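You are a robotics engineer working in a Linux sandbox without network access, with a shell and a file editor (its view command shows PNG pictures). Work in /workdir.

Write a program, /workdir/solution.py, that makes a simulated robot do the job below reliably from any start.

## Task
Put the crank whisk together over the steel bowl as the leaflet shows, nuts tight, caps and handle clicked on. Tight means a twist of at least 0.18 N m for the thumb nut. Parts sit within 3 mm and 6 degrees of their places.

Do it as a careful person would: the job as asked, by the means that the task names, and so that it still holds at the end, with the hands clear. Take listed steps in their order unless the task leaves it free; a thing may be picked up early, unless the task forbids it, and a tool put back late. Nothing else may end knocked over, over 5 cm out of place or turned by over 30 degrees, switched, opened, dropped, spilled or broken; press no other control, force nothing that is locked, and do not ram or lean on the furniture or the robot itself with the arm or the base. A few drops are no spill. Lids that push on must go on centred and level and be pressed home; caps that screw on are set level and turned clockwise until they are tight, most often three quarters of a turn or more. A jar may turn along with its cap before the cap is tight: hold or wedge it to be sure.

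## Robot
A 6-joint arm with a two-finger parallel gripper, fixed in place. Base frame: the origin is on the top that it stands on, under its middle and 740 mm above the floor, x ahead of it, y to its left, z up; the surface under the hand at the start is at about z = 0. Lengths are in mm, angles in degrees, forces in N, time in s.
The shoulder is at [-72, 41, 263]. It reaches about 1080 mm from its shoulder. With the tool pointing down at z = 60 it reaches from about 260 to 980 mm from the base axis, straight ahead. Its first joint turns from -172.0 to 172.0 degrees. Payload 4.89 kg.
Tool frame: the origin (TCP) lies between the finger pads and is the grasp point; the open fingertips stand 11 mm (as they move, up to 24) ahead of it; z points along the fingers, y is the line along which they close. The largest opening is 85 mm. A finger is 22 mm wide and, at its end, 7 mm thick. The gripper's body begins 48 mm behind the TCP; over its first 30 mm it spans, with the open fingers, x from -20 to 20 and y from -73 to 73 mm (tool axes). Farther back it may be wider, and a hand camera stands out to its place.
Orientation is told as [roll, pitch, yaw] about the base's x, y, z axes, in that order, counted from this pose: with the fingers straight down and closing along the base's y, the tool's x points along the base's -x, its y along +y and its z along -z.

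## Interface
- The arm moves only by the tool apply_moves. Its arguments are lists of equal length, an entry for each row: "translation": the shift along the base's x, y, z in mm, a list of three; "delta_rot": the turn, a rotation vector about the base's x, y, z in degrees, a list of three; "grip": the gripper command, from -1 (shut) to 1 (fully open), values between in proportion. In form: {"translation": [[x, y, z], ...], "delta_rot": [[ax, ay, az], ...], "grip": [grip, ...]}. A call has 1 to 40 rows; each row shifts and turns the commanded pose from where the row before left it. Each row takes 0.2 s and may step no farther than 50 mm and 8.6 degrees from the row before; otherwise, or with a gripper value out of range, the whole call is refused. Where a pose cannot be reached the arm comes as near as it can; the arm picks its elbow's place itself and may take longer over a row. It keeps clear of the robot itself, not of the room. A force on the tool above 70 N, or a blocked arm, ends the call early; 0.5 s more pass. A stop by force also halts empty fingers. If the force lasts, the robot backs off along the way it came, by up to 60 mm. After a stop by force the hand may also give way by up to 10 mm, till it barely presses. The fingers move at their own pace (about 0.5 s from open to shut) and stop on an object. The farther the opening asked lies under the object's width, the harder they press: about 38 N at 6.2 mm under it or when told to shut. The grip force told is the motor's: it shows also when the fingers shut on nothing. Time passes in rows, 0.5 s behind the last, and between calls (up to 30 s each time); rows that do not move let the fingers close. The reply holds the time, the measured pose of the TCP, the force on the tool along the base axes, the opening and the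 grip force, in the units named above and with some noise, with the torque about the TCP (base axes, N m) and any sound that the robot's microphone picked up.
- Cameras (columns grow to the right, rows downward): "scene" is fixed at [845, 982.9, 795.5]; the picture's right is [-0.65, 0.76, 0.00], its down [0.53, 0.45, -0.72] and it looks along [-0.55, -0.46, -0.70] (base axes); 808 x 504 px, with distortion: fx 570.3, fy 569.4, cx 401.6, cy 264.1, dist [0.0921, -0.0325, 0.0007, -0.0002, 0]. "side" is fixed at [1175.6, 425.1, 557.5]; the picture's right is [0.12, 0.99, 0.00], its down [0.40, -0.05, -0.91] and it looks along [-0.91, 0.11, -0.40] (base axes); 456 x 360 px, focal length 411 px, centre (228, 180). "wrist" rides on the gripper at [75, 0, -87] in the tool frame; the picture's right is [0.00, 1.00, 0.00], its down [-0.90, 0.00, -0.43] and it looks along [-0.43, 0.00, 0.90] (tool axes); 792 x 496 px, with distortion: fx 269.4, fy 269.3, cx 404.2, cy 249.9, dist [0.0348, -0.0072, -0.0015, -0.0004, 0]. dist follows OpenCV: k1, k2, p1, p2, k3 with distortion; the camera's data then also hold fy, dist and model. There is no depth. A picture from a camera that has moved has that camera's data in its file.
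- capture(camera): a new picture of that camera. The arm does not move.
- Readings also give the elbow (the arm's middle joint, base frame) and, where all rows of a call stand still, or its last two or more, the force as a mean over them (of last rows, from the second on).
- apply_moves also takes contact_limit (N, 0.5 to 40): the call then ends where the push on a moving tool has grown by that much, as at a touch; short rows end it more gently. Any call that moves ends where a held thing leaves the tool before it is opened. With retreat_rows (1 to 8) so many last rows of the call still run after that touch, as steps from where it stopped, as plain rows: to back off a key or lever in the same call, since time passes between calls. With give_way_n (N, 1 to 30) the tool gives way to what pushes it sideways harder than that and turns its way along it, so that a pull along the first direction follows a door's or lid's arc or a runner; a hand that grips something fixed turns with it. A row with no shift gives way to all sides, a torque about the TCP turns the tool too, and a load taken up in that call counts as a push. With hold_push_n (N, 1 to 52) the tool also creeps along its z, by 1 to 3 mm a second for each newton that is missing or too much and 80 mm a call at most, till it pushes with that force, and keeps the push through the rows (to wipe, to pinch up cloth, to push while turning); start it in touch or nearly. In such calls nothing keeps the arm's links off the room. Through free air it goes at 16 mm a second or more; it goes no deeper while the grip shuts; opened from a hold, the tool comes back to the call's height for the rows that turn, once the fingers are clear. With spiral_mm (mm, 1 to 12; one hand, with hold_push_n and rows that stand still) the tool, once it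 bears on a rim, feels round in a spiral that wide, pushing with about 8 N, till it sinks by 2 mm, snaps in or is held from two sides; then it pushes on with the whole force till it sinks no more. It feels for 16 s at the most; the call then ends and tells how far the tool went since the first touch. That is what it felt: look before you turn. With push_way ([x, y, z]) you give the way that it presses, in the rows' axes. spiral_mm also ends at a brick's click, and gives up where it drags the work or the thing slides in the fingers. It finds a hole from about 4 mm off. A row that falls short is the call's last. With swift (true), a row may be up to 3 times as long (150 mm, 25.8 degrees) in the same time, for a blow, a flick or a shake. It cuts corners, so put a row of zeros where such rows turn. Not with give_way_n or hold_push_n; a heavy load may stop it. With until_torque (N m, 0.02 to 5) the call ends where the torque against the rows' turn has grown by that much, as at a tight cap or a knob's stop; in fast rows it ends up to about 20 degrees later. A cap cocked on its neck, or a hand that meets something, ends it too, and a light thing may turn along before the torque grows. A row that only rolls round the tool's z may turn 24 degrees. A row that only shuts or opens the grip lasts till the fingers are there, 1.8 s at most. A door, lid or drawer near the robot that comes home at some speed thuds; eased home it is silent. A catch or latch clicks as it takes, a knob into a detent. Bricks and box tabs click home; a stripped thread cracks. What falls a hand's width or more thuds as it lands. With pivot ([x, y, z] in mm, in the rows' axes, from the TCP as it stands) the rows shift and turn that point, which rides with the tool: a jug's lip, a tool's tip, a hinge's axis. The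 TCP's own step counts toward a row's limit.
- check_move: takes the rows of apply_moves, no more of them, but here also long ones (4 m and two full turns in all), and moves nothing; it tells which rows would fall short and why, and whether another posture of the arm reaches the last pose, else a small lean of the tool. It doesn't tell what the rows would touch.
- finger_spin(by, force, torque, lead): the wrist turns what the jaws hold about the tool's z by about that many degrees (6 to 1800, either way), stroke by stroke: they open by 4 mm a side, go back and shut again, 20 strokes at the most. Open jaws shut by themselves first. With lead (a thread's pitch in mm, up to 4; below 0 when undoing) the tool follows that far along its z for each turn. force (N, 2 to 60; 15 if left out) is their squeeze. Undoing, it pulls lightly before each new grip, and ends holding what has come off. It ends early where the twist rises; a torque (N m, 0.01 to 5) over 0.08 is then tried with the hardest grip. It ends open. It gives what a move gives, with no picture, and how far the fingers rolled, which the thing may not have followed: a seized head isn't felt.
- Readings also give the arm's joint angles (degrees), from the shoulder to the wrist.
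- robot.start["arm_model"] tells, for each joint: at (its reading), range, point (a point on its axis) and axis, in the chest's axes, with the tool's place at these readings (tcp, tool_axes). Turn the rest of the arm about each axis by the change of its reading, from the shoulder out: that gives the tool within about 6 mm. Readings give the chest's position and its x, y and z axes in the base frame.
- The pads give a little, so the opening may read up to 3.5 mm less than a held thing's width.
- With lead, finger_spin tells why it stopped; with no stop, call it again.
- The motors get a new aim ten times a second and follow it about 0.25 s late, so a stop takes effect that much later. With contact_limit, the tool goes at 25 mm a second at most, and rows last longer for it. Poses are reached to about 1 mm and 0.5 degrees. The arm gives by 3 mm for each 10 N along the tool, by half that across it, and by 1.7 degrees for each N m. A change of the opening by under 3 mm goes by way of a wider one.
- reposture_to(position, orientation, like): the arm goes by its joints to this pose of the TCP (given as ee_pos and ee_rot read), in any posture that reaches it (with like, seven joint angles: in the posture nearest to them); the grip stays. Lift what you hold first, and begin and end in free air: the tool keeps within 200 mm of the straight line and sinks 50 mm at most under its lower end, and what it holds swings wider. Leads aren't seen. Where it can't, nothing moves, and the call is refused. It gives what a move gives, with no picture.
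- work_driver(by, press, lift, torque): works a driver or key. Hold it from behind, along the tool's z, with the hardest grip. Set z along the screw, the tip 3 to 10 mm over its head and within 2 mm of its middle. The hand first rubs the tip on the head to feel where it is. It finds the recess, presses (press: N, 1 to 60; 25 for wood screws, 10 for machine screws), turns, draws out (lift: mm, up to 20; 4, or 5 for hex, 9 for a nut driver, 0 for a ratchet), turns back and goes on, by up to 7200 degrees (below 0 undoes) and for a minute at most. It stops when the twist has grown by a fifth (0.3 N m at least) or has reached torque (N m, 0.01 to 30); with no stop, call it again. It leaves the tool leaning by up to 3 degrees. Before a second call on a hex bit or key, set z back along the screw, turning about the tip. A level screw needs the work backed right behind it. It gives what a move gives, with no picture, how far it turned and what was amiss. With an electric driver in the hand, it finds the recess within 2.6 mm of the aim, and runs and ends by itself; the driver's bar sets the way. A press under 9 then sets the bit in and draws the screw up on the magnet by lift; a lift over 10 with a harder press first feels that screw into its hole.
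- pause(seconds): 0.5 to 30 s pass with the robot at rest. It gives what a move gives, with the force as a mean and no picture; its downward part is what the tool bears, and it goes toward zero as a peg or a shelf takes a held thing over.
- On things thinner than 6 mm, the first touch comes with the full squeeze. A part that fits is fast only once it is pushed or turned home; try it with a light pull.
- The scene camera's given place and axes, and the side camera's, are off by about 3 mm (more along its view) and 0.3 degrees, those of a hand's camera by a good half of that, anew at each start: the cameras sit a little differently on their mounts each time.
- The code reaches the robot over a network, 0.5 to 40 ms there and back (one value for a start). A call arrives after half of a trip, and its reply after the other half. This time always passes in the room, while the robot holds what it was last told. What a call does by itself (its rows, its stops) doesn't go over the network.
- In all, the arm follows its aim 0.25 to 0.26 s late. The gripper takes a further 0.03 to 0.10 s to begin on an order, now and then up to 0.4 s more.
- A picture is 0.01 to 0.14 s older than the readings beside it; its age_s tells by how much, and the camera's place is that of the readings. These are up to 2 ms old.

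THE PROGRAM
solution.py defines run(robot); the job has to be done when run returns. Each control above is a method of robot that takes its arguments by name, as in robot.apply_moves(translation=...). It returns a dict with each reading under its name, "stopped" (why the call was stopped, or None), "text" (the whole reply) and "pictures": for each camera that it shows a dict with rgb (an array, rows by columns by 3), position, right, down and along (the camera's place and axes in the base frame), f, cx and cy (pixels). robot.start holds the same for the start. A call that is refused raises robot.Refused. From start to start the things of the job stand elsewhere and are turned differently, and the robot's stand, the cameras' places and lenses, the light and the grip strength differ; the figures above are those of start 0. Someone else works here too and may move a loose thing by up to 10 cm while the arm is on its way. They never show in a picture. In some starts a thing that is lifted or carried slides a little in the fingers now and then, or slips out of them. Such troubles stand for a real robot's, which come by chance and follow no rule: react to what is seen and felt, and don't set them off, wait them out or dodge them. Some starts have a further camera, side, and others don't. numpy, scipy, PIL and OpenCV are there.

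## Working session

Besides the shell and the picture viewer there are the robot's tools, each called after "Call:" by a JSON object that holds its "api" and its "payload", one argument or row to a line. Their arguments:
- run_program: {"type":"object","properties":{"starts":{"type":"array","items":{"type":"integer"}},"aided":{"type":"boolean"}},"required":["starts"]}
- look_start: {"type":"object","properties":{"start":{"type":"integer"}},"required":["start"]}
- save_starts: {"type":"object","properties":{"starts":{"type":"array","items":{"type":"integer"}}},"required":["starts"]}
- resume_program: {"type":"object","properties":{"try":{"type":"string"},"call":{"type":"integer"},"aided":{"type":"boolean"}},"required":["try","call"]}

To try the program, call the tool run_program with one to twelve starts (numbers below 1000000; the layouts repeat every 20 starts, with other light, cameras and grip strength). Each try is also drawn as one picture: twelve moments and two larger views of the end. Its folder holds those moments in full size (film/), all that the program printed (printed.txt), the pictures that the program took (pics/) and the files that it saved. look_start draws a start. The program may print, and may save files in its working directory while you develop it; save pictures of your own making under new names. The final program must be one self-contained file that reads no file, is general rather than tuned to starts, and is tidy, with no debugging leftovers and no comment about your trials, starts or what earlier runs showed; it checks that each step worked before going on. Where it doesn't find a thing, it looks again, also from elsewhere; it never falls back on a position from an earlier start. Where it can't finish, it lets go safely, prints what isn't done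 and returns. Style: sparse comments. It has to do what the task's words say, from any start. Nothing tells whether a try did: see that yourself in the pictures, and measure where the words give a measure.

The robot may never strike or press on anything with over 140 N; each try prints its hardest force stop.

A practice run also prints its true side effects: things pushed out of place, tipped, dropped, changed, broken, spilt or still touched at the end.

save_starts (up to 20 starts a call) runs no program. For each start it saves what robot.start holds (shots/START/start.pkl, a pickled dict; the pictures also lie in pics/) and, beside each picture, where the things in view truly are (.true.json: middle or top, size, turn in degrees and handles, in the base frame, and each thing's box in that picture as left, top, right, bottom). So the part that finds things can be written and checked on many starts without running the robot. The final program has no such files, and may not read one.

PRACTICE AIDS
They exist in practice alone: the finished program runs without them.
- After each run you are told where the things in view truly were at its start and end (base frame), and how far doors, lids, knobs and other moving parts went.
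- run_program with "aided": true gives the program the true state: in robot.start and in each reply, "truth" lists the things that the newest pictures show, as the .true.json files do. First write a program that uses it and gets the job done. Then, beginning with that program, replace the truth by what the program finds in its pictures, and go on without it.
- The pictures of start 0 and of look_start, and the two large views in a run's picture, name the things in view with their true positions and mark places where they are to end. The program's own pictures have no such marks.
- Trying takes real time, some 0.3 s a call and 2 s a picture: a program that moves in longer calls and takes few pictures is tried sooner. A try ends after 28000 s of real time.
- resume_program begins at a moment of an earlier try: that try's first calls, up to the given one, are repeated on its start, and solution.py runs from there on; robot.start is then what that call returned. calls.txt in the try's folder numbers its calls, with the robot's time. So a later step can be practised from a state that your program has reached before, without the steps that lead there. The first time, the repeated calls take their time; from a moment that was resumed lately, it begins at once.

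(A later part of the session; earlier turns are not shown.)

```bash
cd /workdir; cat src/g_scene.py
```

```text
# ---------------------------------------------------------------- knowing the table

LARGE = ("stand", "rack", "bowl", "bridge", "leaflet")
VIVID = ("funnel", "crank", "blue cap", "gear")
STOCK = [*LARGE, "funnel", "ring", "crank", "blue cap", "handle", *2 * ["gear", "whisk", "spacer", "nut", "cap"]]


class Scene:
    """Where the things are, and the looking that keeps this true."""

    def __init__(self, robot, arm):
        self.robot, self.arm = robot, arm
        self.lens = View(robot.start["pictures"]["wrist"], arm.tool, 85.0)
        self.mount = self.lens.mount = arm.tool.inverse() @ self.lens.fixed
        self.things, self.walls, self.unknown, self.reserved = [], [], [], []
        self.tint, self.table, self.half = None, None, None
        self.misses, self.fallen = [], set()  # parts that were not where they were taken to be; kinds that may have tumbled

    @property
    def held(self):
        return self.arm.held

    def all(self, kind):
        return [thing for thing in self.things if thing.kind == kind]

    def solids(self, *without):
        return self.walls + self.unknown + [solid for thing in self.things if thing not in (self.held, *without) for solid in thing.solids]

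    def cover(self, *without):
        return [MOUNT_PLATE, *[solid for thing in self.things if thing not in without for solid in thing.cover]]

    def picture(self):
        reply = self.robot.capture(camera="wrist")
        view = View(reply["pictures"]["wrist"], self.arm.tool, self.arm.width, self.mount)
        keep(view, self, reply)  #D
        return view if self.tint is None else label_colours(view, self.tint)

    def tolls(self, lattice):
        """What passing each node costs: an empty hand keeps high, a load low and over bare table."""
        if self.held is None:
            return np.broadcast_to(np.maximum(165 - lattice.levels, 0) / 50, lattice.nodes.shape)
        offsets = np.array([tool.R @ self.held.seat.p for tool in lattice.spine])
        ground = flat(lattice.places[:, :, 0] + offsets[:, None]).reshape(-1, 3) + 8 * Z
        deep = [MOUNT_PLATE, *(rod(100, 0, 99).moved(bowl.pose) for bowl in self.all("bowl") if bowl is not self.held)]
        risky = (Obstacles(deep).distances(ground).min(0) < 25) | (np.abs(self.table.into(ground)[:, :2]) > self.half - 70).any(1)
        crowded = Obstacles(self.solids()).distances(ground).min(0) < 25
        return (8 * risky + 1.5 * crowded).reshape(len(offsets), -1, 1) + np.abs(lattice.levels - 40) / 60

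    def way(self, clearance, start, goal):
        lattice = Lattice(clearance, start, goal)
        return lattice.way(self.tolls(lattice))

    def detour(self, clearance, start, goal):
        """A way by a roomy stop that lies out beside the goal or the start, or None."""
        for end, swing in itertools.product((goal, start), (-20, 20)):
            out = turn(swing * Z) @ flat(end.p - SHOULDER)
            stop = Pose(flat(SHOULDER) + 520 * unit(out) + 320 * Z, turn(swing * Z) @ end.R)
            last = clearance.gap(goal) > 0 and clearance.strain([stop]) < 1 and self.way(clearance, stop, goal)
            first = last and self.way(clearance, start, stop)
            if first:
                log("   detour", stop.p)  #D
                return first[0] + last[0], np.r_[first[1], last[1]]
        return None

    def travel(self, goal, opening=None):
        """Takes the hand to a pose, slowly where it is tight; tells whether there was a way."""
        arm, solids = self.arm, self.solids()
        if posture(goal) is None:
            return False
        if opening is not None and (opening < arm.opening or Clearance(solids, opening).of_hand(arm.aim) > 4):
            arm.opening = opening
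        clearance = (Clearance(solids, arm.opening) if self.held is None else
                     Clearance(solids, arm.width, self.held.seat.out(skin_of(self.held.kind))))
        ways = (plan(clearance, arm.aim, goal) for plan in (self.way, self.detour))
        way = next((way for way in ways if way and arm.reaches(way[0])), None)
        if way is None or way[1].min() < 8: log("   way", way and way[1].min())  #D
        if way is None:
            return False
        try:
            arm.follow(way[0], np.clip(1.8 * way[1], 7, 36 if self.held is None else 26))
        finally:
            if "on something outside" in (arm.reply["stopped"] or ""):
                self.walls = [Solid(wall.pose, wall.half + 25, False) for wall in self.walls]
        if opening not in (None, arm.opening):
            arm.grip(opening)
        return True

    def view_from(self, tool):
        """A list with the picture from this pose, empty if the hand does not get there."""
        try:
            return [self.picture()] if self.travel(tool, 85) else []
        except Trouble as trouble:  #D
            log("TROUBLE looking", str(trouble))  #D
            return []  #D
        except Trouble:
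            return []

    def vantage(self, point, yaw, lean, distance):
        tool = tool_pose(ZERO, yaw, lean)
        camera = tool @ self.mount
        return tool.shifted(point - camera.p - distance * (turn(10 * camera.R[:, 0]) @ camera.axis))

    def inspect(self, points, centres, distance, most, own=None, leans=(0, 25)):
        """Pictures that between them show the points, or a good part of their own thing, from near by and from different sides."""
        options = [self.vantage(centre, yaw, lean, distance) for centre in centres for yaw in range(0, 360, 45) for lean in leans]
        options = [tool for tool in options if posture(tool) is not None]
        cover, sights, worth = self.cover(own), [], []
        for tool in options:
            self.lens.tool = tool
            offset = points - self.lens.camera.p
            sights.append(unit(offset))
            shown = self.lens.shows(points, cover, 25)
            worth.append(shown * np.minimum(distance / norm(offset), 1) ** 2 * (own is None or shown.mean() > 0.2))
        sights, worth, views = np.array(sights), np.array(worth), []
        clearance = Clearance(self.solids(), 85)
        while len(views) < most and worth.any():
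            now = posture(self.arm.aim)
            trips = [0 if now is None else np.abs(posture(tool) - now).max() for tool in options]
            best = np.argmax(worth.sum(1) / (1 + np.array(trips) / 600))
            seen = self.view_from(options[best]) if clearance.strain([options[best]]) < 1.2 else []
            if seen:
                views += seen
                worth *= 1 - worth[best] * (0.4 + 0.6 * np.exp(((sights * sights[best]).sum(-1) - 1) / 0.1))
            worth[best] = 0
        return views

    def overview(self):
        """High pictures round the place that the scene camera looks at."""
        camera = View(self.robot.start["pictures"]["scene"]).camera
        middle = camera.p - camera.axis * camera.p[2] / camera.axis[2]
        offset = flat(middle - SHOULDER)
        over = flat(SHOULDER) + unit(offset) * np.clip(norm(offset), 480, 620) + 420 * Z
        if not self.things:
            self.arm.follow([self.arm.aim.shifted(max(420 - self.arm.aim.p[2], 0) * Z)], 36)
        views = [view for yaw in (-135, -45, 45, 135) for view in self.view_from(tool_pose(over, bearing(offset) + yaw, 5))]
        if not views:
            raise Trouble("no way to a place to look from")
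        self.tint = table_tint(views, middle) if self.tint is None else self.tint
        views = [label_colours(view, self.tint) for view in views]
        for name in {"scene", "side"} & set(self.robot.start["pictures"]):
            view = View(self.robot.capture(camera=name)["pictures"][name])
            views.append(label_colours(view, table_tint([view], middle)))
        if self.table is None:
            self.table, self.half = Search(views, Pose(middle), (950, 950)).table()
        return views

    def raise_walls(self):
        """The room's walls stand at the table's edges behind the leaflet, where a sill juts out, and behind the bowl."""
        for thing in self.all("leaflet") + self.all("bowl"):
            place = self.table.into(thing.pose.p)[:2]
            axis = np.argmin(self.half - np.abs(place)) if not self.walls else 1 - axis
            spans = [(-1500, 1500), (-1500, 1500), (-100, 1500)]
            near = self.half[axis] - 30 if thing.kind == "leaflet" else max(self.half[axis], abs(place[axis]) + 110)
            spans[axis] = sorted(np.sign(place[axis]) * np.array([near, near + 330]))
            self.walls.append(box(*spans).moved(self.table))

    def survey(self):
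        views = self.overview()
        self.identify(Search(views, self.table, self.half), LARGE)
        if self.missing(LARGE):
            views += self.inspect_all(views, [])
            self.identify(Search(views, self.table, self.half, self.things), LARGE)
        if self.missing(("stand", "bowl", "bridge")):
            raise Trouble(f"not found: {', '.join(self.missing(LARGE))}")
        self.raise_walls()
        views += self.inspect_all(views, self.things)
        for attempt in range(3):
            bridge = self.loose("bridge")[0]
            close = self.inspect(bridge.pose.out(frame_of(60, 29, 12)), [bridge.pose.out(12 * Z)], 205, 4)
            if self.refine(bridge, close[-1:], 10) > 0.25:
                break
            self.seek(bridge)
        close = [view for view in close if (likeness(bridge, [view], self.cover(bridge)) or 0) > 0.7]
        self.refine(bridge, close)
        calibrate(self.mount, [view for view in views[::2] + close if view.tool], [bridge, *self.all("stand")])
        log("mount", self.mount.p)  #D
        for thing in self.things:
            if thing is not bridge:
                self.refine(thing, views + close, 12)
        self.identify(Search(views + close, self.table, self.half, self.things))
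        if self.missing():
            self.identify(Search(views + self.inspect_all(views, self.things), self.table, self.half, self.things))

    def inspect_all(self, views, known):
        """Closer pictures of every place that the given views do not show to be bare."""
        points = Search(views, self.table, self.half, known).doubtful()
        points = points[Obstacles([MOUNT_PLATE, *self.solids()]).distances(points).min(0) > 8]
        self.unknown = [box((-1500, 1500), (-1500, 1500), (0, 150))]
        try:
            return self.inspect(points, np.unique(np.round(points / [130, 130, 10]), axis=0) * [130, 130, 10], 350, 8)
        finally:
            self.unknown = []

    def missing(self, kinds=STOCK):
        return [kind for kind in dict.fromkeys(kinds) if len(self.all(kind)) < STOCK.count(kind)]

    def refine(self, thing, views, search=0.0, doubt=10.0):
        """Fits a thing that rests on the table to the nearest views; returns the share of its outline that is matched."""
        middle = thing.pose.out(LOOKS[thing.kind].inner)
        cover = self.cover(thing)
        views = [view for view in views if view.shows(middle, cover).mean() > 0.3]
        blur = [norm(view.camera.p - thing.pose.p) / view.focal[0] * (1 if view.tool else 3) for view in views]
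        views = [views[i] for i in np.argsort(blur)[:5] if blur[i] < min(blur) + 1.2]
        if not views or not len(thing.shape.edges):
            return 0.0
        turns = 60 < thing.pose.tilt < 150 or thing.kind in ("stand", "rack", "bridge", "crank")
        if thing.kind == "whisk" and len(views) > 1:
            pose, matched = self.fit_whisk(thing, views, cover, search)
        else:
            seeds = [thing.pose @ upright(ZERO, yaw) for yaw in ((0, -1.3, 1.3, -2.6, 2.6) if thing.kind == "stand" else (0,))]
            pose, matched = best_fit(thing.shape, seeds, views, SLIDE_TURN if turns else SLIDE, cover, search, doubt=doubt)
        if thing.kind == "crank" and pose.tilt < 10:
            pose = best_fit(LEVER, [pose @ upright(ZERO, yaw) for yaw in (0, -18, 18)], views, TURN, cover, 10, True)[0]
            pose, matched = fit(thing.shape, pose, views, SLIDE_TURN, cover, doubt=2)
        if matched > 0.25:
            thing.pose = pose
        return matched

    @staticmethod
    def fit_whisk(thing, views, cover, search):
        """A whisk may lean on something; more often it lies flat or hangs in the rack, which is told more exactly."""
        pose, matched = fit(thing.shape, thing.pose, views, np.r_[SHIFT, swings(*thing.pose.R.T[:2])], cover, search)
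        if pose.tilt > 70 and pose.p[2] < 36:
            tilt = LYING if pose.tilt < 105 else NOSED
            plain = Pose(flat(pose.p) + whisk_height(tilt) * Z, resting("whisk", tilt, bearing(pose.axis)).R)
        elif pose.tilt < 13 and abs(pose.p[2] - 112) < 8:
            plain = upright(flat(pose.p) + 112 * Z)
        else:
            return pose, matched
        plain, share = fit(thing.shape, plain, views, SLIDE_TURN, cover, 3)
        return (plain, share) if share > matched - 0.08 else (pose, matched)

    def polish(self, whisk, views, seeds=()):
        """Fits a whisk, and again from poses beside the best one while that helps; returns the share of its outline that is matched."""
        def fitted(seed):
            whisk.pose = seed
            return self.refine(whisk, views, 8) * apart(whisk, Obstacles(self.cover(whisk))), whisk.pose

        matched, pose = max([(self.refine(whisk, views, 8), whisk.pose), *map(fitted, seeds)], key=lambda item: item[0])
        for attempt in range(3):
            steps = np.r_[10 * swings(*pose.R.T[:2]), 9 * slides(pose.axis), 25 * TURN, 6 * slides(Z)]
            other = max((fitted(pose.nudged(step)) for step in np.r_[steps, -steps]), key=lambda item: item[0])
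            if other[0] < matched + 0.04:
                break
            matched, pose = other
        log("  polish", attempt, pose.p, pose.tilt, matched)  #D
        whisk.pose = pose
        return matched

    def study(self, whisk):
        """Finds a whisk anew in close pictures, by its colours and its outline; tells whether it can be taken to be there."""
        views = self.look_at(whisk, least=3)
        if not views:
            return not whisk.fell
        search = Search(views, Pose(flat(whisk.pose.p)), (150, 150), [thing for thing in self.things if thing is not whisk])
        seeds = [seen.pose for seen in self.candidates(search, "whisk", False) if norm(seen.pose.p - whisk.pose.p) < 40]
        return self.polish(whisk, views, seeds) > 0.28

    @contextlib.contextmanager
    def loaded(self, rack):
        """While this lasts, the parts that hang in the rack go along with it."""
        riders = [thing for thing in self.things if thing.host is None and hanging(thing) and Obstacles(rack.solids).gap(thing.skin) < 5]
        for thing in riders:
            thing.hand_over(rack)
        try:
            yield
        finally:
            for thing in riders:
                thing.hand_over(None)

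    def recheck(self, thing):
        """Measures anew what the hand may have pushed in a grasp at this part that went wrong."""
        for rack in self.all("rack"):
            if Obstacles(rack.solids).gap(thing.skin, far=70) < 60:
                with self.loaded(rack):
                    self.measure(rack, SLIDE_TURN, [rack.pose @ upright(ZERO, yaw) for yaw in range(-12, 13, 3)], search=16, least=0.4)
        if thing.kind == "whisk" and thing is not self.arm.lost and not self.study(thing):
            self.seek(thing)

    def look_at(self, thing, distance=200, least=2):
        """Close pictures of a thing, or of both ends of the stand; from farther off and more aslant where the hand has no room."""
        points, views = thing.shape.edges[::4, 0], []
        parts = [points[(side * points[:, 0] > 40) & (points[:, 2] < 20)] for side in (-1, 1)] if thing.kind == "stand" else [points]
        for part in map(thing.pose.out, parts):
            seen = []
            for scale, leans in ((1, (0, 25)), (1.4, (0, 25, 45)), (2, (-15, 10, 35, 55))):
                if len(seen) < least:
                    seen += self.inspect(part, [part.mean(0)], scale * distance, 4 - len(parts) - len(seen), thing, leans)
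            views += seen
        return views

    def measure(self, thing, ways, poses=None, shape=None, search=4.0, least=0.3):
        """Fits a thing, from the likeliest of some poses, to close pictures from several sides; tells whether they show it."""
        views, cover, poses = self.look_at(thing), self.cover(thing), poses or [thing.pose]
        if views and thing.kind == "stand":
            rests = [upright(ZERO, thing.pose.yaw + yaw) for yaw in range(-24, 25, 2)]
            found = Search(views, Pose(flat(thing.pose.p)), (230, 230)).candidates("stand", rests, 1)
            poses += [seen.pose @ upright(ZERO, yaw) for seen in found for yaw in (-1.5, -0.75, 0, 0.75, 1.5)]
        pose, matched = best_fit(shape or thing.shape, poses, views, ways, cover, search, True) if views else (None, 0.0)
        log("  measure", thing.kind, views and pose.p - thing.pose.p, views and turn_vector(pose.R @ thing.pose.R.T), matched, len(views))  #D
        if matched > least:
            thing.pose = pose
        return matched > least

    def examine(self, thing):
        """Finds out how a part lies that may have tumbled; tells whether it is there."""
        def best_of(poses, search):
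            fits = [fit(thing.shape, pose, views, SLIDE_TURN, cover, search, thing.kind in HOLLOW) for pose in poses]
            return max(fits, key=lambda item: item[1] + (0.15 * bore_shown(thing.kind, item[0], views, cover) if thing.kind in BORED else 0))

        if thing.kind == "whisk":
            thing.fell = True
            return self.study(thing)
        views, cover = self.look_at(thing, 240 if thing.kind in HOLLOW else 170), self.cover(thing)
        if not views:
            return False
        core, level = LOOKS[thing.kind].inner.mean(0), self.level_under(thing) * Z
        rests = leanings(thing) if thing.kind in HOLLOW else tumbles(thing.kind)
        poses = [rest.shifted(flat(thing.pose.out(core) - rest.out(core)) + level) for rest in rests]
        pose, matched = best_of(poses, 14 if thing.kind in (*HOLLOW, "handle", "funnel") else 8)
        log("  examine", thing.kind, pose.p, pose.tilt, matched)  #D
        if thing.kind in BORED and 45 < pose.tilt < 135 and matched > 0.25:
            middle = Pose(pose.out(skin_of(thing.kind)).mean(0))
            views += [view for yaw in (0, 180) for view in self.view_from(self.vantage(middle.p, bearing(pose.axis) + yaw, 25, 170))]
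            pose, matched = best_of([middle @ spin @ middle.inverse() @ pose for spin in spins(180)], 5)
            log("   ends", bearing(pose.axis), matched, bore_shown(thing.kind, pose, views, cover), len(views))  #D
        if len(views) > 1 and (matched < 0.6 or thing.kind in HOLLOW):
            askew, share = fit(thing.shape, pose, views, np.r_[SHIFT, swings(X, Y, Z)], cover, 4, thing.kind in HOLLOW)
            log("   askew", askew.tilt, askew.p - pose.p, share)  #D
            pose, matched = (askew, share) if share > matched + 0.1 else (pose, matched)
        least = 0.18 if thing.kind in VIVID else 0.55 if thing.kind in ("cap", "spacer") else 0.3
        found = matched > least and apart(Thing(thing.kind, pose), Obstacles(cover))
        if found:
            thing.pose, thing.fell = pose, True
        return found

    def level_under(self, thing):
        """The height of the nearest level surface under a part's middle; the bridge may also span the bowl."""
        middle = thing.skin.mean(0)
        props = [solid for other in self.things if other.kind in ("stand", "rack", "bridge") and other is not thing
                 for solid in other.solids if not solid.round]
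        props += [bowl.solids[-1] for bowl in self.all("bowl") if thing.kind == "bridge"]
        tops = [solid.pose.p[2] + solid.half[2] for solid in props if Obstacles([solid]).gap(flat(middle)[None] + solid.pose.p[2] * Z) < 2]
        return max((top for top in tops if top < middle[2]), default=0.0)

    def candidates(self, search, kind, tumbled):
        """Likely places, best first; each tilt of a whisk has its own, as the rack hides more of some than of others."""
        rests = tumbles(kind) if tumbled else LOOKS[kind].rests
        groups = [list(group) for _, group in itertools.groupby(rests, lambda rest: kind == "whisk" and round(rest.tilt))]
        found = [thing for level in (0, 18, 112, 145)[:4 if tumbled else 1] for group in groups
                 for thing in search.candidates(kind, [rest.shifted(level * Z) for rest in group], 3 if tumbled else 4)
                 if not tumbled or abs(self.level_under(thing) - level) < 12]
        return sorted(found, key=lambda thing: -thing.score)

    def missed(self, thing):
        """How often a part of this kind was looked for in vain at its place."""
        return sum(miss.kind == thing.kind and norm(miss.pose.p - thing.pose.p) < 12 for miss in self.misses)

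    def best_match(self, search, kind, tumbled):
        """The likeliest thing of a kind, fitted to the pictures, and how sure it is."""
        best, surest = None, 0.0
        for thing in self.candidates(search, kind, tumbled):
            matched = 0.6 if kind == "leaflet" else self.refine(thing, search.views, 12 if kind in LARGE else 6)
            sure = thing.score + (2 * matched - 0.5 if kind == "whisk" else 0.36 + 0.35 * matched if kind in LARGE else matched)
            sure -= 0.25 * np.clip(self.missed(thing) - 1, 0, 2)
            log("  candidate", kind, thing.pose.p, thing.pose.tilt, thing.score, matched)  #D
            if not apart(thing, Obstacles(self.cover())):
                continue
            if sure > surest:
                best, surest = thing, sure
            if sure > 1.1:
                return best, surest
        if kind == "whisk" and surest > 0.3:
            surest = best.score + 2 * self.polish(best, search.views) - 0.5
        return best, surest

    def identify(self, search, kinds=STOCK, thorough=False):
        """Adds the missing things that the search shows, the plainest first; a whisk must also bear a close look."""
        known = list(self.things)
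        for bar, anyhow in ((1.1, False), (0.75, False), (0.7, True))[:2 + thorough]:
            for kind in self.missing(kinds):
                for attempt in range(3):
                    tumbled = anyhow or kind in self.fallen
                    thing, sure = self.best_match(search, kind, tumbled) if self.missing([kind]) else (None, 0)
                    if sure < bar:
                        break
                    self.things.append(thing)
                    search.explain(thing)
                    if tumbled and kind in (*TILTS, *HOLLOW, "whisk") and not self.examine(thing):
                        self.things.remove(thing)
        for whisk in self.all("whisk"):
            if not (whisk in known or whisk.fell or self.study(whisk)):
                self.things.remove(whisk)
                self.misses.append(whisk)
        self.fallen &= set(self.missing())

    def forget_moved(self, views, middle, span):
        """Drops the loose parts near a place that the views no longer show there."""
        near = [thing for thing in self.things if thing.host is None and thing.kind not in ("leaflet", "stand", "rack")
                and norm(flat(thing.pose.p - middle)) < span]
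        shares = [likeness(thing, views, self.cover(thing)) for thing in near]
        gone = [thing for thing, share in zip(near, shares) if share is not None and share < 0.35]
        log("  gone", [(thing.kind, share) for thing, share in zip(near, shares) if share is not None and share < 0.7])  #D
        for thing in gone:
            self.forget(thing)

    def forget(self, thing):
        self.things.remove(thing)
        if thing.fell or any(miss.kind == thing.kind for miss in self.misses):
            self.fallen.add(thing.kind)

    def seek(self, thing):
        """Looks round its last place for a part that is not there any more."""
        known = list(self.things)
        self.forget(thing)
        self.misses.append(thing)
        middle, span = flat(thing.pose.p) + 10 * Z, 150 + norm(LOOKS[thing.kind].inner[:, :2]).max()
        views = self.inspect(middle + sheet_of((-span, span), (-span, span), 0, 40), middle + 70 * circle(4), 330, 3)
        if views:
            self.forget_moved(views, middle, span)
            gone = [other.kind for other in known if other not in self.things]
            self.identify(Search(views, Pose(flat(middle)), (span + 50, span + 50), self.things), gone, True)

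    def loose(self, kind):
        """The parts of this kind that are not built in yet; looks all over the table if none is known."""
        for attempt in range(3):
            found = [thing for thing in self.all(kind) if thing.host is None]
            if found:
                return found
            if attempt < 2:
                views = self.overview()
                self.forget_moved(views, self.table.p, np.inf)
                views += self.inspect_all(views, self.things)
                search = Search(views, self.table, self.half, self.things)
                self.identify(search)
                self.identify(search, [kind], True)
        raise Missing(f"the {kind} is not to be found")
```

```bash
cd /workdir; sed -n 368,404p runs/042_start158/log.txt; cat sc.py; cat rv.py; grep -n "def tumbles" -A22 src/*.py; grep -n '"handle"' src/*.py
```

```text
   pic 127
   share 0.62
== handle 0 1193.10 54.59
   pic 128
   pic 129
   pic 130
  measure crank [0.0 0.0 0.0] [0.0 0.0 1.0] 0.54 3
  plan handle 0.00 0.00 22.50 40.50 1.22 ([0.0 0.0 40.0])
   pic 131
  confirm [706.6 267.9 0.0] [0.4 0.2 0.0] 0.62
  width 24.30 22.50
   pic 132
   held [-0.2 -0.0 -0.0] 0.34
   ! call 369 stopped in row 21: the held thing left the tool
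TROUBLE the handle slipped out of the fingers 
== handle 1 1218.30 56.99
   pic 133
   pic 134
   pic 135
  gone ()
  candidate handle [617.0 -110.6 0.0] 0.00 0.68 0.39
  candidate handle [614.1 -114.2 10.7] 85.00 0.36 0.31
  candidate handle [610.8 -118.0 10.7] 85.00 0.32 0.19
  candidate handle [617.0 -110.6 0.0] 0.00 0.68 0.39
  candidate handle [614.1 -114.2 10.7] 85.00 0.36 0.31
  candidate handle [610.8 -118.0 10.7] 85.00 0.32 0.19
   pic 136
   pic 137
   pic 138
  examine handle [609.7 -132.1 10.7] 85.00 0.21
   askew 81.83 [-0.8 -3.2 -0.1] 0.28
  candidate handle [610.8 -125.3 10.7] 85.00 0.16 0.19
  candidate handle [608.0 -114.5 10.7] 85.00 0.13 0.20
  candidate handle [610.8 -125.3 10.7] 85.00 0.16 0.19
  candidate handle [608.0 -114.5 10.7] 85.00 0.13 0.20
   pic 139
   pic 140
from rv import *
class FakeArm:
    def __init__(s,tool,w): s.tool=s.pose=s.aim=tool; s.width=s.opening=w
    def reaches(s,p): return True
    def follow(s,p,*a,**k): s.tool=s.pose=s.aim=p[-1]
def scene_at(d,n):
    v=pic(d,n); sc=Scene.__new__(Scene); sc.arm=FakeArm(v.tool,v.width); sc.mount=v.mount; sc.lens=pic(d,n); st=v.state
    sc.things=v.things; sc.tint=st['tint']; sc.half=st['half']; sc.table=Pose(*st['table']); sc.arm.held=None
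    poses=[t.pose for t in v.things]
    for t,h,p in zip(v.things,v.hosts,poses):
        if h is not None:
            t.host=sc.arm if h<0 else v.things[h]; t.seat=(v.tool if h<0 else poses[h]).inverse()@p
            if h<0: sc.arm.held=t
    sc.unknown=[]; sc.reserved=[]; sc.misses=[]; sc.fallen=set(); sc.walls=[]; first=next(P for P in (pickle.load(open(f,"rb"))["state"]["things"] for f in sorted(glob.glob(d+"/p*.pkl"))) if len(P)>=5); now=sc.things; sc.things=[Thing(k,Pose(a,R)) for k,a,R,h in first]; sc.raise_walls(); sc.things=now; return sc,v
from dev import *
import dev,json
dev.log=lambda *a:None
def pic(d,n,mount=None):
    p=pickle.load(open(f'{d}/p{n:03d}.pkl','rb')); v=View.__new__(View)
    v.rgb=cv2.imdecode(p['png'],1); v.focal,v.centre,v.dist,v.width=p['focal'],p['centre'],p['dist'],p['width']; v.tool=Pose(*p['tool']); v.mount=mount or Pose(*p['mount']); v.labels=None
    v.truth=p.get('truth'); v.time=p.get('time'); v.state=p['state']; v.things=[Thing(k,Pose(a,R)) for k,a,R,h in p['state']['things']]; v.hosts=[h for *_,h in p['state']['things']]
    if p['state']['tint'] is not None: label_colours(v,p['state']['tint'])
    return v
def draw(v,kinds=None,scale=1.0,crop=None):
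    im=cv2.resize(v.rgb[...,::-1].copy(),None,fx=scale,fy=scale,interpolation=cv2.INTER_CUBIC if scale>1 else cv2.INTER_AREA)
    for t in v.things:
        if len(t.shape.edges) and (kinds is None or t.kind in kinds):
            for q in Trace(v,t.shape,t.pose,[s for o in v.things if o is not t for s in o.cover],1,True).pixel: cv2.circle(im,tuple(np.rint(((q+.5)*scale-.5)*8).astype(int).tolist()),5,(255,0,255),-1,cv2.LINE_AA,3)
    if crop: im=im[int(crop[1]*scale):int(crop[3]*scale),int(crop[0]*scale):int(crop[2]*scale)]
    return im
def rundir(s): return sorted(glob.glob(f'/workdir/runs/{s}*' if '_' in s else f'/workdir/runs/*_start{s}'))[-1]
if __name__=='__main__':
    # rv.py start cols scale crop n n n
    d=rundir(sys.argv[1]); crop=None if sys.argv[4]=='-' else list(map(int,sys.argv[4].split(','))); ims=[]
    for n in sys.argv[5:]:
        im=draw(pic(d,int(n)),None,float(sys.argv[3]),crop).copy(); cv2.putText(im,n,(3,16),0,.6,(0,255,0),2); ims.append(im)
    sheet(ims,int(sys.argv[2]))
src/d_finding.py:81:def tumbles(kind):
src/d_finding.py-82-    """The ways in which a part may come to rest after a fall."""
src/d_finding.py-83-    if kind not in TILTS:
src/d_finding.py-84-        return [*LOOKS[kind].rests, *(whisk_rests((NOSED, 12)) if kind == "whisk" else [])]
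src/d_finding.py-85-    if kind == "crank":
src/d_finding.py-86-        return [resting(kind, tilt, yaw, roll) for tilt, roll in ((0, 0), (117, 90), (117, -90)) for yaw in range(0, 360, 15)]
src/d_finding.py-87-    return [resting(kind, tilt, yaw) for tilt in TILTS[kind] for yaw in (range(0, 360, 24) if tilt % 180 else [0])]
src/d_finding.py-88-
src/d_finding.py-89-
src/d_finding.py-90-def leanings(thing):
src/d_finding.py-91-    """The ways in which a broad part may rest with one side propped up."""
src/d_finding.py-92-    tilts = [(0, 0), *itertools.product((4, 8, 13, 19, 26), range(0, 360, 30))]
src/d_finding.py-93-    return [resting(thing.kind, tilt, yaw, thing.pose.yaw - yaw) for tilt, yaw in tilts]
src/d_finding.py-94-
src/d_finding.py-95-
src/d_finding.py-96-class Looks:
src/d_finding.py-97-    """A thing's colours, points in it that show them, points round it that do not, and the ways it may rest."""
src/d_finding.py-98-
src/d_finding.py-99-    def __init__(self, colours, inner, outer, rests=(Pose(),), stride=1):
src/d_finding.py-100-        self.colours = tuple(float(colours.get(label, 0)) for label in range(OTHER + 1))
src/d_finding.py-101-        self.inner, self.outer, self.rests, self.stride = np.vstack(inner), np.vstack(outer), rests, stride
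src/d_finding.py-102-
src/d_finding.py-103-
src/b_parts.py:51:    "handle": turned((11, 0, 19), (11.7, 19, 33.5), dome=4.5),
src/d_finding.py:59:TILTS = {"spacer": (0, 90), "nut": (0, 90, 180), "gear": (0, 90, 127, 180), "cap": (0, 90, 180), "handle": (0, 85, 180),
src/d_finding.py:61:HOLLOW, BORED = ("ring", "bowl", "bridge"), ("cap", "handle", "blue cap")
src/d_finding.py:127:    "handle": Looks({BEECH: 1}, [hoops((7, 6), (7, 18), (7, 30))], [hoops((18, 18), (18, 30))]),
src/g_scene.py:7:STOCK = [*LARGE, "funnel", "ring", "crank", "blue cap", "handle", *2 * ["gear", "whisk", "spacer", "nut", "cap"]]
src/g_scene.py:322:        pose, matched = best_of(poses, 14 if thing.kind in (*HOLLOW, "handle", "funnel") else 8)
src/h_plans.py:80:                         "handle": (22.5, 14, 23, 23), "blue cap": (21, 2.5, 21, 7)}[kind])
src/h_plans.py:83:GIRTHS = {"spacer": [(22, 24)], "nut": [(28, 14)], "gear": [(27, 5), (18, 14)], "cap": [(16, 11)], "handle": [(23, 22)], "blue cap": [(21, 12)],
src/h_plans.py:85:LENGTHS = {"spacer": 40, "nut": 16, "gear": 18, "cap": 14, "handle": 38, "blue cap": 17, "funnel": 63, "crank": 48}
src/i_job.py:9:          "handle": Joint(18, 6, clicks=True), "blue cap": Joint(12, 6, clicks=True)}
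src/i_job.py:11:         "handle", "blue cap"]
src/i_job.py:46:        handle = self.install("handle", crank, Pose([CRANK_ARM, 0, 45]))
```

```bash
cd /workdir; python3 rv.py 042_start158 2 0.8 - 151 152 153 166 167 168; cat src/c_vision.py
```

```text
# ---------------------------------------------------------------- pictures

class View:
    """A picture with its camera; a hand camera's place follows from the tool's pose and the mount."""

    def __init__(self, picture, tool=None, width=0.0, mount=None):
        self.rgb = np.ascontiguousarray(picture["rgb"])
        self.focal = np.array([picture["f"], picture.get("fy", picture["f"])])
        self.centre = np.array([picture["cx"], picture["cy"]])
        self.dist = np.array(picture.get("dist", np.zeros(5)), float)
        self.fixed = Pose(picture["position"], np.c_[picture["right"], picture["down"], picture["along"]])
        self.tool, self.mount, self.width, self.labels = tool, mount, width, None

    @property
    def hand(self):
        return [] if self.tool is None else [solid.moved(self.tool) for solid in finger_solids(self.width) + knuckle_solids(self.width)]

    @property
    def camera(self):
        return self.fixed if self.tool is None else self.tool @ self.mount

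    def project(self, points, camera=None):
        c = (camera or self.camera).into(points)
        x, y = (np.clip(c[..., i] / np.maximum(c[..., 2], 1e-3), -1.9, 1.9) for i in (0, 1))
        k1, k2, p1, p2 = self.dist[:4]
        r2 = x * x + y * y
        gain = 1 + k1 * r2 + k2 * r2 * r2
        return self.centre + self.focal * np.stack([x * gain + 2 * p1 * x * y + p2 * (r2 + 2 * x * x),
                                                    y * gain + p1 * (r2 + 2 * y * y) + 2 * p2 * x * y], -1)

    def rays(self, pixels):
        pixels = np.asarray(pixels, float)
        plain = cv2.undistortPoints(((pixels - self.centre) / self.focal).reshape(-1, 1, 2), np.eye(3), self.dist)
        return unit(np.c_[plain[:, 0], np.ones(len(plain))] @ self.camera.R.T).reshape(*pixels.shape[:-1], 3)

    def shows(self, points, solids=(), border=3):
        uv = self.project(points)
        inside = ((uv > border) & (uv < np.array(self.rgb.shape[1::-1]) - 1 - border)).all(-1)
        return inside & ~hidden_by([*self.hand, *solids], points, self.camera.p)

    def contrast(self):
        """Brightness and two stretched colour differences."""
        mix = np.array([[0.3, 0.5, 0.2], [1.0, -1.0, 0.0], [0.3, 0.3, -0.6]], np.float32)
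        return cv2.transform(self.rgb.astype(np.float32), mix)


def sample(image, pixels):
    grid = np.asarray(pixels, np.float32).reshape(-1, 2)
    padded = np.pad(grid, ((0, -len(grid) % 512), (0, 0))).reshape(-1, 512, 2)
    if not len(grid):
        return np.zeros((*np.shape(pixels)[:-1], *image.shape[2:]), np.float32)
    values = cv2.remap(image, padded, None, cv2.INTER_LINEAR, borderMode=cv2.BORDER_REPLICATE)
    return values.reshape(-1, *image.shape[2:])[:len(grid)].reshape(*np.shape(pixels)[:-1], *image.shape[2:])


class Trace:
    """A shape's outline in one view, with the picture's edge strength across each of its samples."""
    STEP = 0.5

    def __init__(self, view, shape, pose, solids, reach, creases=False):
        place, tangent, out = shape.outline(pose.into(view.camera.p), creases)
        own = [solid.moved(pose) for solid in shape.cover]
        seen = view.shows(pose.out(place + 0.8 * out), [*own, *solids])
        self.view, self.place, self.share = view, place[seen], seen.mean() if len(seen) else 0.0
        points = pose.out(self.place)
        self.pixel = view.project(points)
        ahead = unit(view.project(points + 0.1 * tangent[seen] @ pose.R.T) - self.pixel)
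        normal = ahead[:, ::-1] * [1, -1]
        outward = view.project(points + 0.1 * out[seen] @ pose.R.T) - self.pixel
        self.normal = normal * np.where((normal * outward).sum(1) < 0, -1, 1)[:, None]
        self.offsets = np.arange(-reach - 1, reach + 1.01, self.STEP)
        across = self.pixel[:, None] + self.offsets[:, None] * self.normal[:, None]
        image = view.contrast()
        profile = sum(sample(image, across + s * ahead[:, None]) for s in (-1, 0, 1)) / 3
        self.strength = norm(ndimage.gaussian_filter1d(profile, 1.3, axis=1, order=1, mode="nearest")) / self.STEP

    def shift(self, pose, camera=None):
        """How far the samples lie outside their first places, in pixels, at another pose."""
        return ((self.view.project(pose.out(self.place), camera) - self.pixel) * self.normal).sum(-1)

    def slopes(self, pose, ways):
        return 20 * np.array([self.shift(pose.nudged(0.05 * way)) for way in ways]).T

    def score(self, shifts):
        index = np.clip(np.rint((shifts - self.offsets[0]) / self.STEP).astype(int), 0, len(self.offsets) - 1)
        s = self.strength[np.arange(len(self.place)), index]
        return (s / (s + 8)).sum(-1)

    def nearest_edges(self, spread):
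        """The offset of the likeliest edge at each sample, and its weight."""
        s = self.strength
        peak = (s[:, 1:-1] >= s[:, :-2]) & (s[:, 1:-1] > s[:, 2:])
        worth = peak * np.sqrt(s[:, 1:-1]) * np.exp(-0.5 * (self.offsets[1:-1] / spread) ** 2)
        rows, best = np.arange(len(s)), worth.argmax(1) + 1
        a, b, c = s[rows, best - 1], s[rows, best], s[rows, best + 1]
        fine = np.clip(0.5 * (a - c) / np.minimum(a - 2 * b + c, -1e-6), -1, 1)
        return self.offsets[best] + fine * self.STEP, peak.any(1) * b ** 2 / (b ** 2 + 16)


def robust_step(jacobian, offsets, weights, scale, prior, gone=0.0):
    step = np.zeros(jacobian.shape[1])
    for width in (4 * scale, 2 * scale, scale, scale):
        w = weights / (1 + ((offsets - jacobian @ step) / width) ** 2) ** 2
        step = np.linalg.solve(jacobian.T @ (w[:, None] * jacobian) + np.diag(prior), jacobian.T @ (w * offsets) - prior * gone)
    return step


SLIDE = np.eye(6)[:2]
SLIDE_TURN = np.eye(6)[[0, 1, 5]]
TURN = np.eye(6)[[5]]
SHIFT = np.eye(6)[:3]
FREE = np.eye(6)


def slides(*directions):
    return np.c_[np.array(directions), np.zeros((len(directions), 3))]


def swings(*axes, lever=ZERO):
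    """Turns about a pivot from which the shape's origin lies at lever."""
    return np.c_[np.radians(np.cross(axes, lever)), axes]


def dangling(pose, tool):
    """The twists by which a part that is held by its rim may give way."""
    closing, lever = tool.R[:, 1], pose.p - tool.p
    return np.r_[swings(Z, unit(cross(Z, closing)), lever=lever), slides(Z), swings(closing, lever=lever)]


def fit(shape, pose, views, ways, solids=(), search=0.0, creases=False, doubt=10.0):
    """Moves a shape along the given twists, by about doubt at most, till its outline lies on the pictures' edges.

    The first two twists are searched over a wider range. Returns the pose and the share of the outline that is matched."""
    def traces(reach):
        found = [Trace(view, shape, pose, solids, reach, creases) for view in views]
        found = [trace for trace in found if len(trace.place)]
        return found, [trace.slopes(pose, ways) for trace in found]

    if search:
        nearest = min(norm(view.camera.p - pose.p) for view in views)
        pitch = nearest / views[0].focal[0]
        found, slopes = traces(np.ceil(1.5 * search / pitch) + 2)
        steps = np.linspace(-search, search, 2 * int(min(np.ceil(search / pitch), 16)) + 1)
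        grid = np.array(list(itertools.product(steps, repeat=len(ways[:2]))))
        grid = grid[norm(grid) <= search + 1e-6]
        if found:
            worth = sum(trace.score(grid @ slope[:, :2].T) for trace, slope in zip(found, slopes))
            worth *= 1 - 0.08 * (norm(grid) / search) ** 2
            pose = pose.nudged(grid[worth.argmax()] @ ways[:2])
    matched, gone = 0.0, np.zeros(len(ways))
    for spread in (3.0, 2.0, 1.2, 1.0):
        found, slopes = traces(np.ceil(2 * spread))
        if sum(len(trace.place) for trace in found) < 12:
            return pose, 0.0
        offsets, weights = np.hstack([trace.nearest_edges(spread) for trace in found])
        jacobian = np.c_[np.vstack(slopes), np.ones(len(offsets))]
        prior = len(offsets) * np.r_[0.006 / np.square(doubt) * np.ones(len(ways)), 0.02]
        step = robust_step(jacobian, offsets, weights, 0.5 * spread, prior, np.r_[gone, 0])
        pose, gone = pose.nudged(step[:-1] @ ways), gone + step[:-1]
        matched = np.mean(weights * (np.abs(offsets - jacobian @ step) < 0.8))
    return pose, matched


def best_fit(shape, poses, *arguments, **options):
    return max((fit(shape, pose, *arguments, **options) for pose in poses), key=lambda item: item[1])


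def calibrate(mount, views, things):
    """Finds how the hand camera sits on the tool from several views of upright things; changes mount and their poses."""
    for spread in (4.0, 3.0, 2.0, 1.2, 1.0, 1.0):
        blocks, edges = [], []
        for index, thing in enumerate(things):
            others = [solid for other in things if other is not thing for solid in other.cover]
            for trace in (Trace(view, thing.shape, thing.pose, others, np.ceil(2 * spread)) for view in views):
                if len(trace.place):
                    block = np.zeros((len(trace.place), 6 + 4 * len(things)))
                    block[:, :6] = 20 * np.array([trace.shift(thing.pose, trace.view.tool @ mount.nudged(0.05 * way)) for way in FREE]).T
                    block[:, 6 + 4 * index:10 + 4 * index] = np.c_[trace.slopes(thing.pose, SLIDE_TURN), np.ones(len(block))]
                    blocks.append(block)
                    edges.append(trace.nearest_edges(spread))
        step = robust_step(np.vstack(blocks), *np.hstack(edges), 0.5 * spread, np.r_[0.1, 0.1, 0.1, 5, 5, 5, [0.02, 0.02, 0.02, 5] * len(things)])
        better = mount.nudged(step[:6])
        mount.p, mount.R = better.p, better.R
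        for thing, own in zip(things, step[6:].reshape(-1, 4)):
            thing.pose = thing.pose.nudged(own[:3] @ SLIDE_TURN)
```

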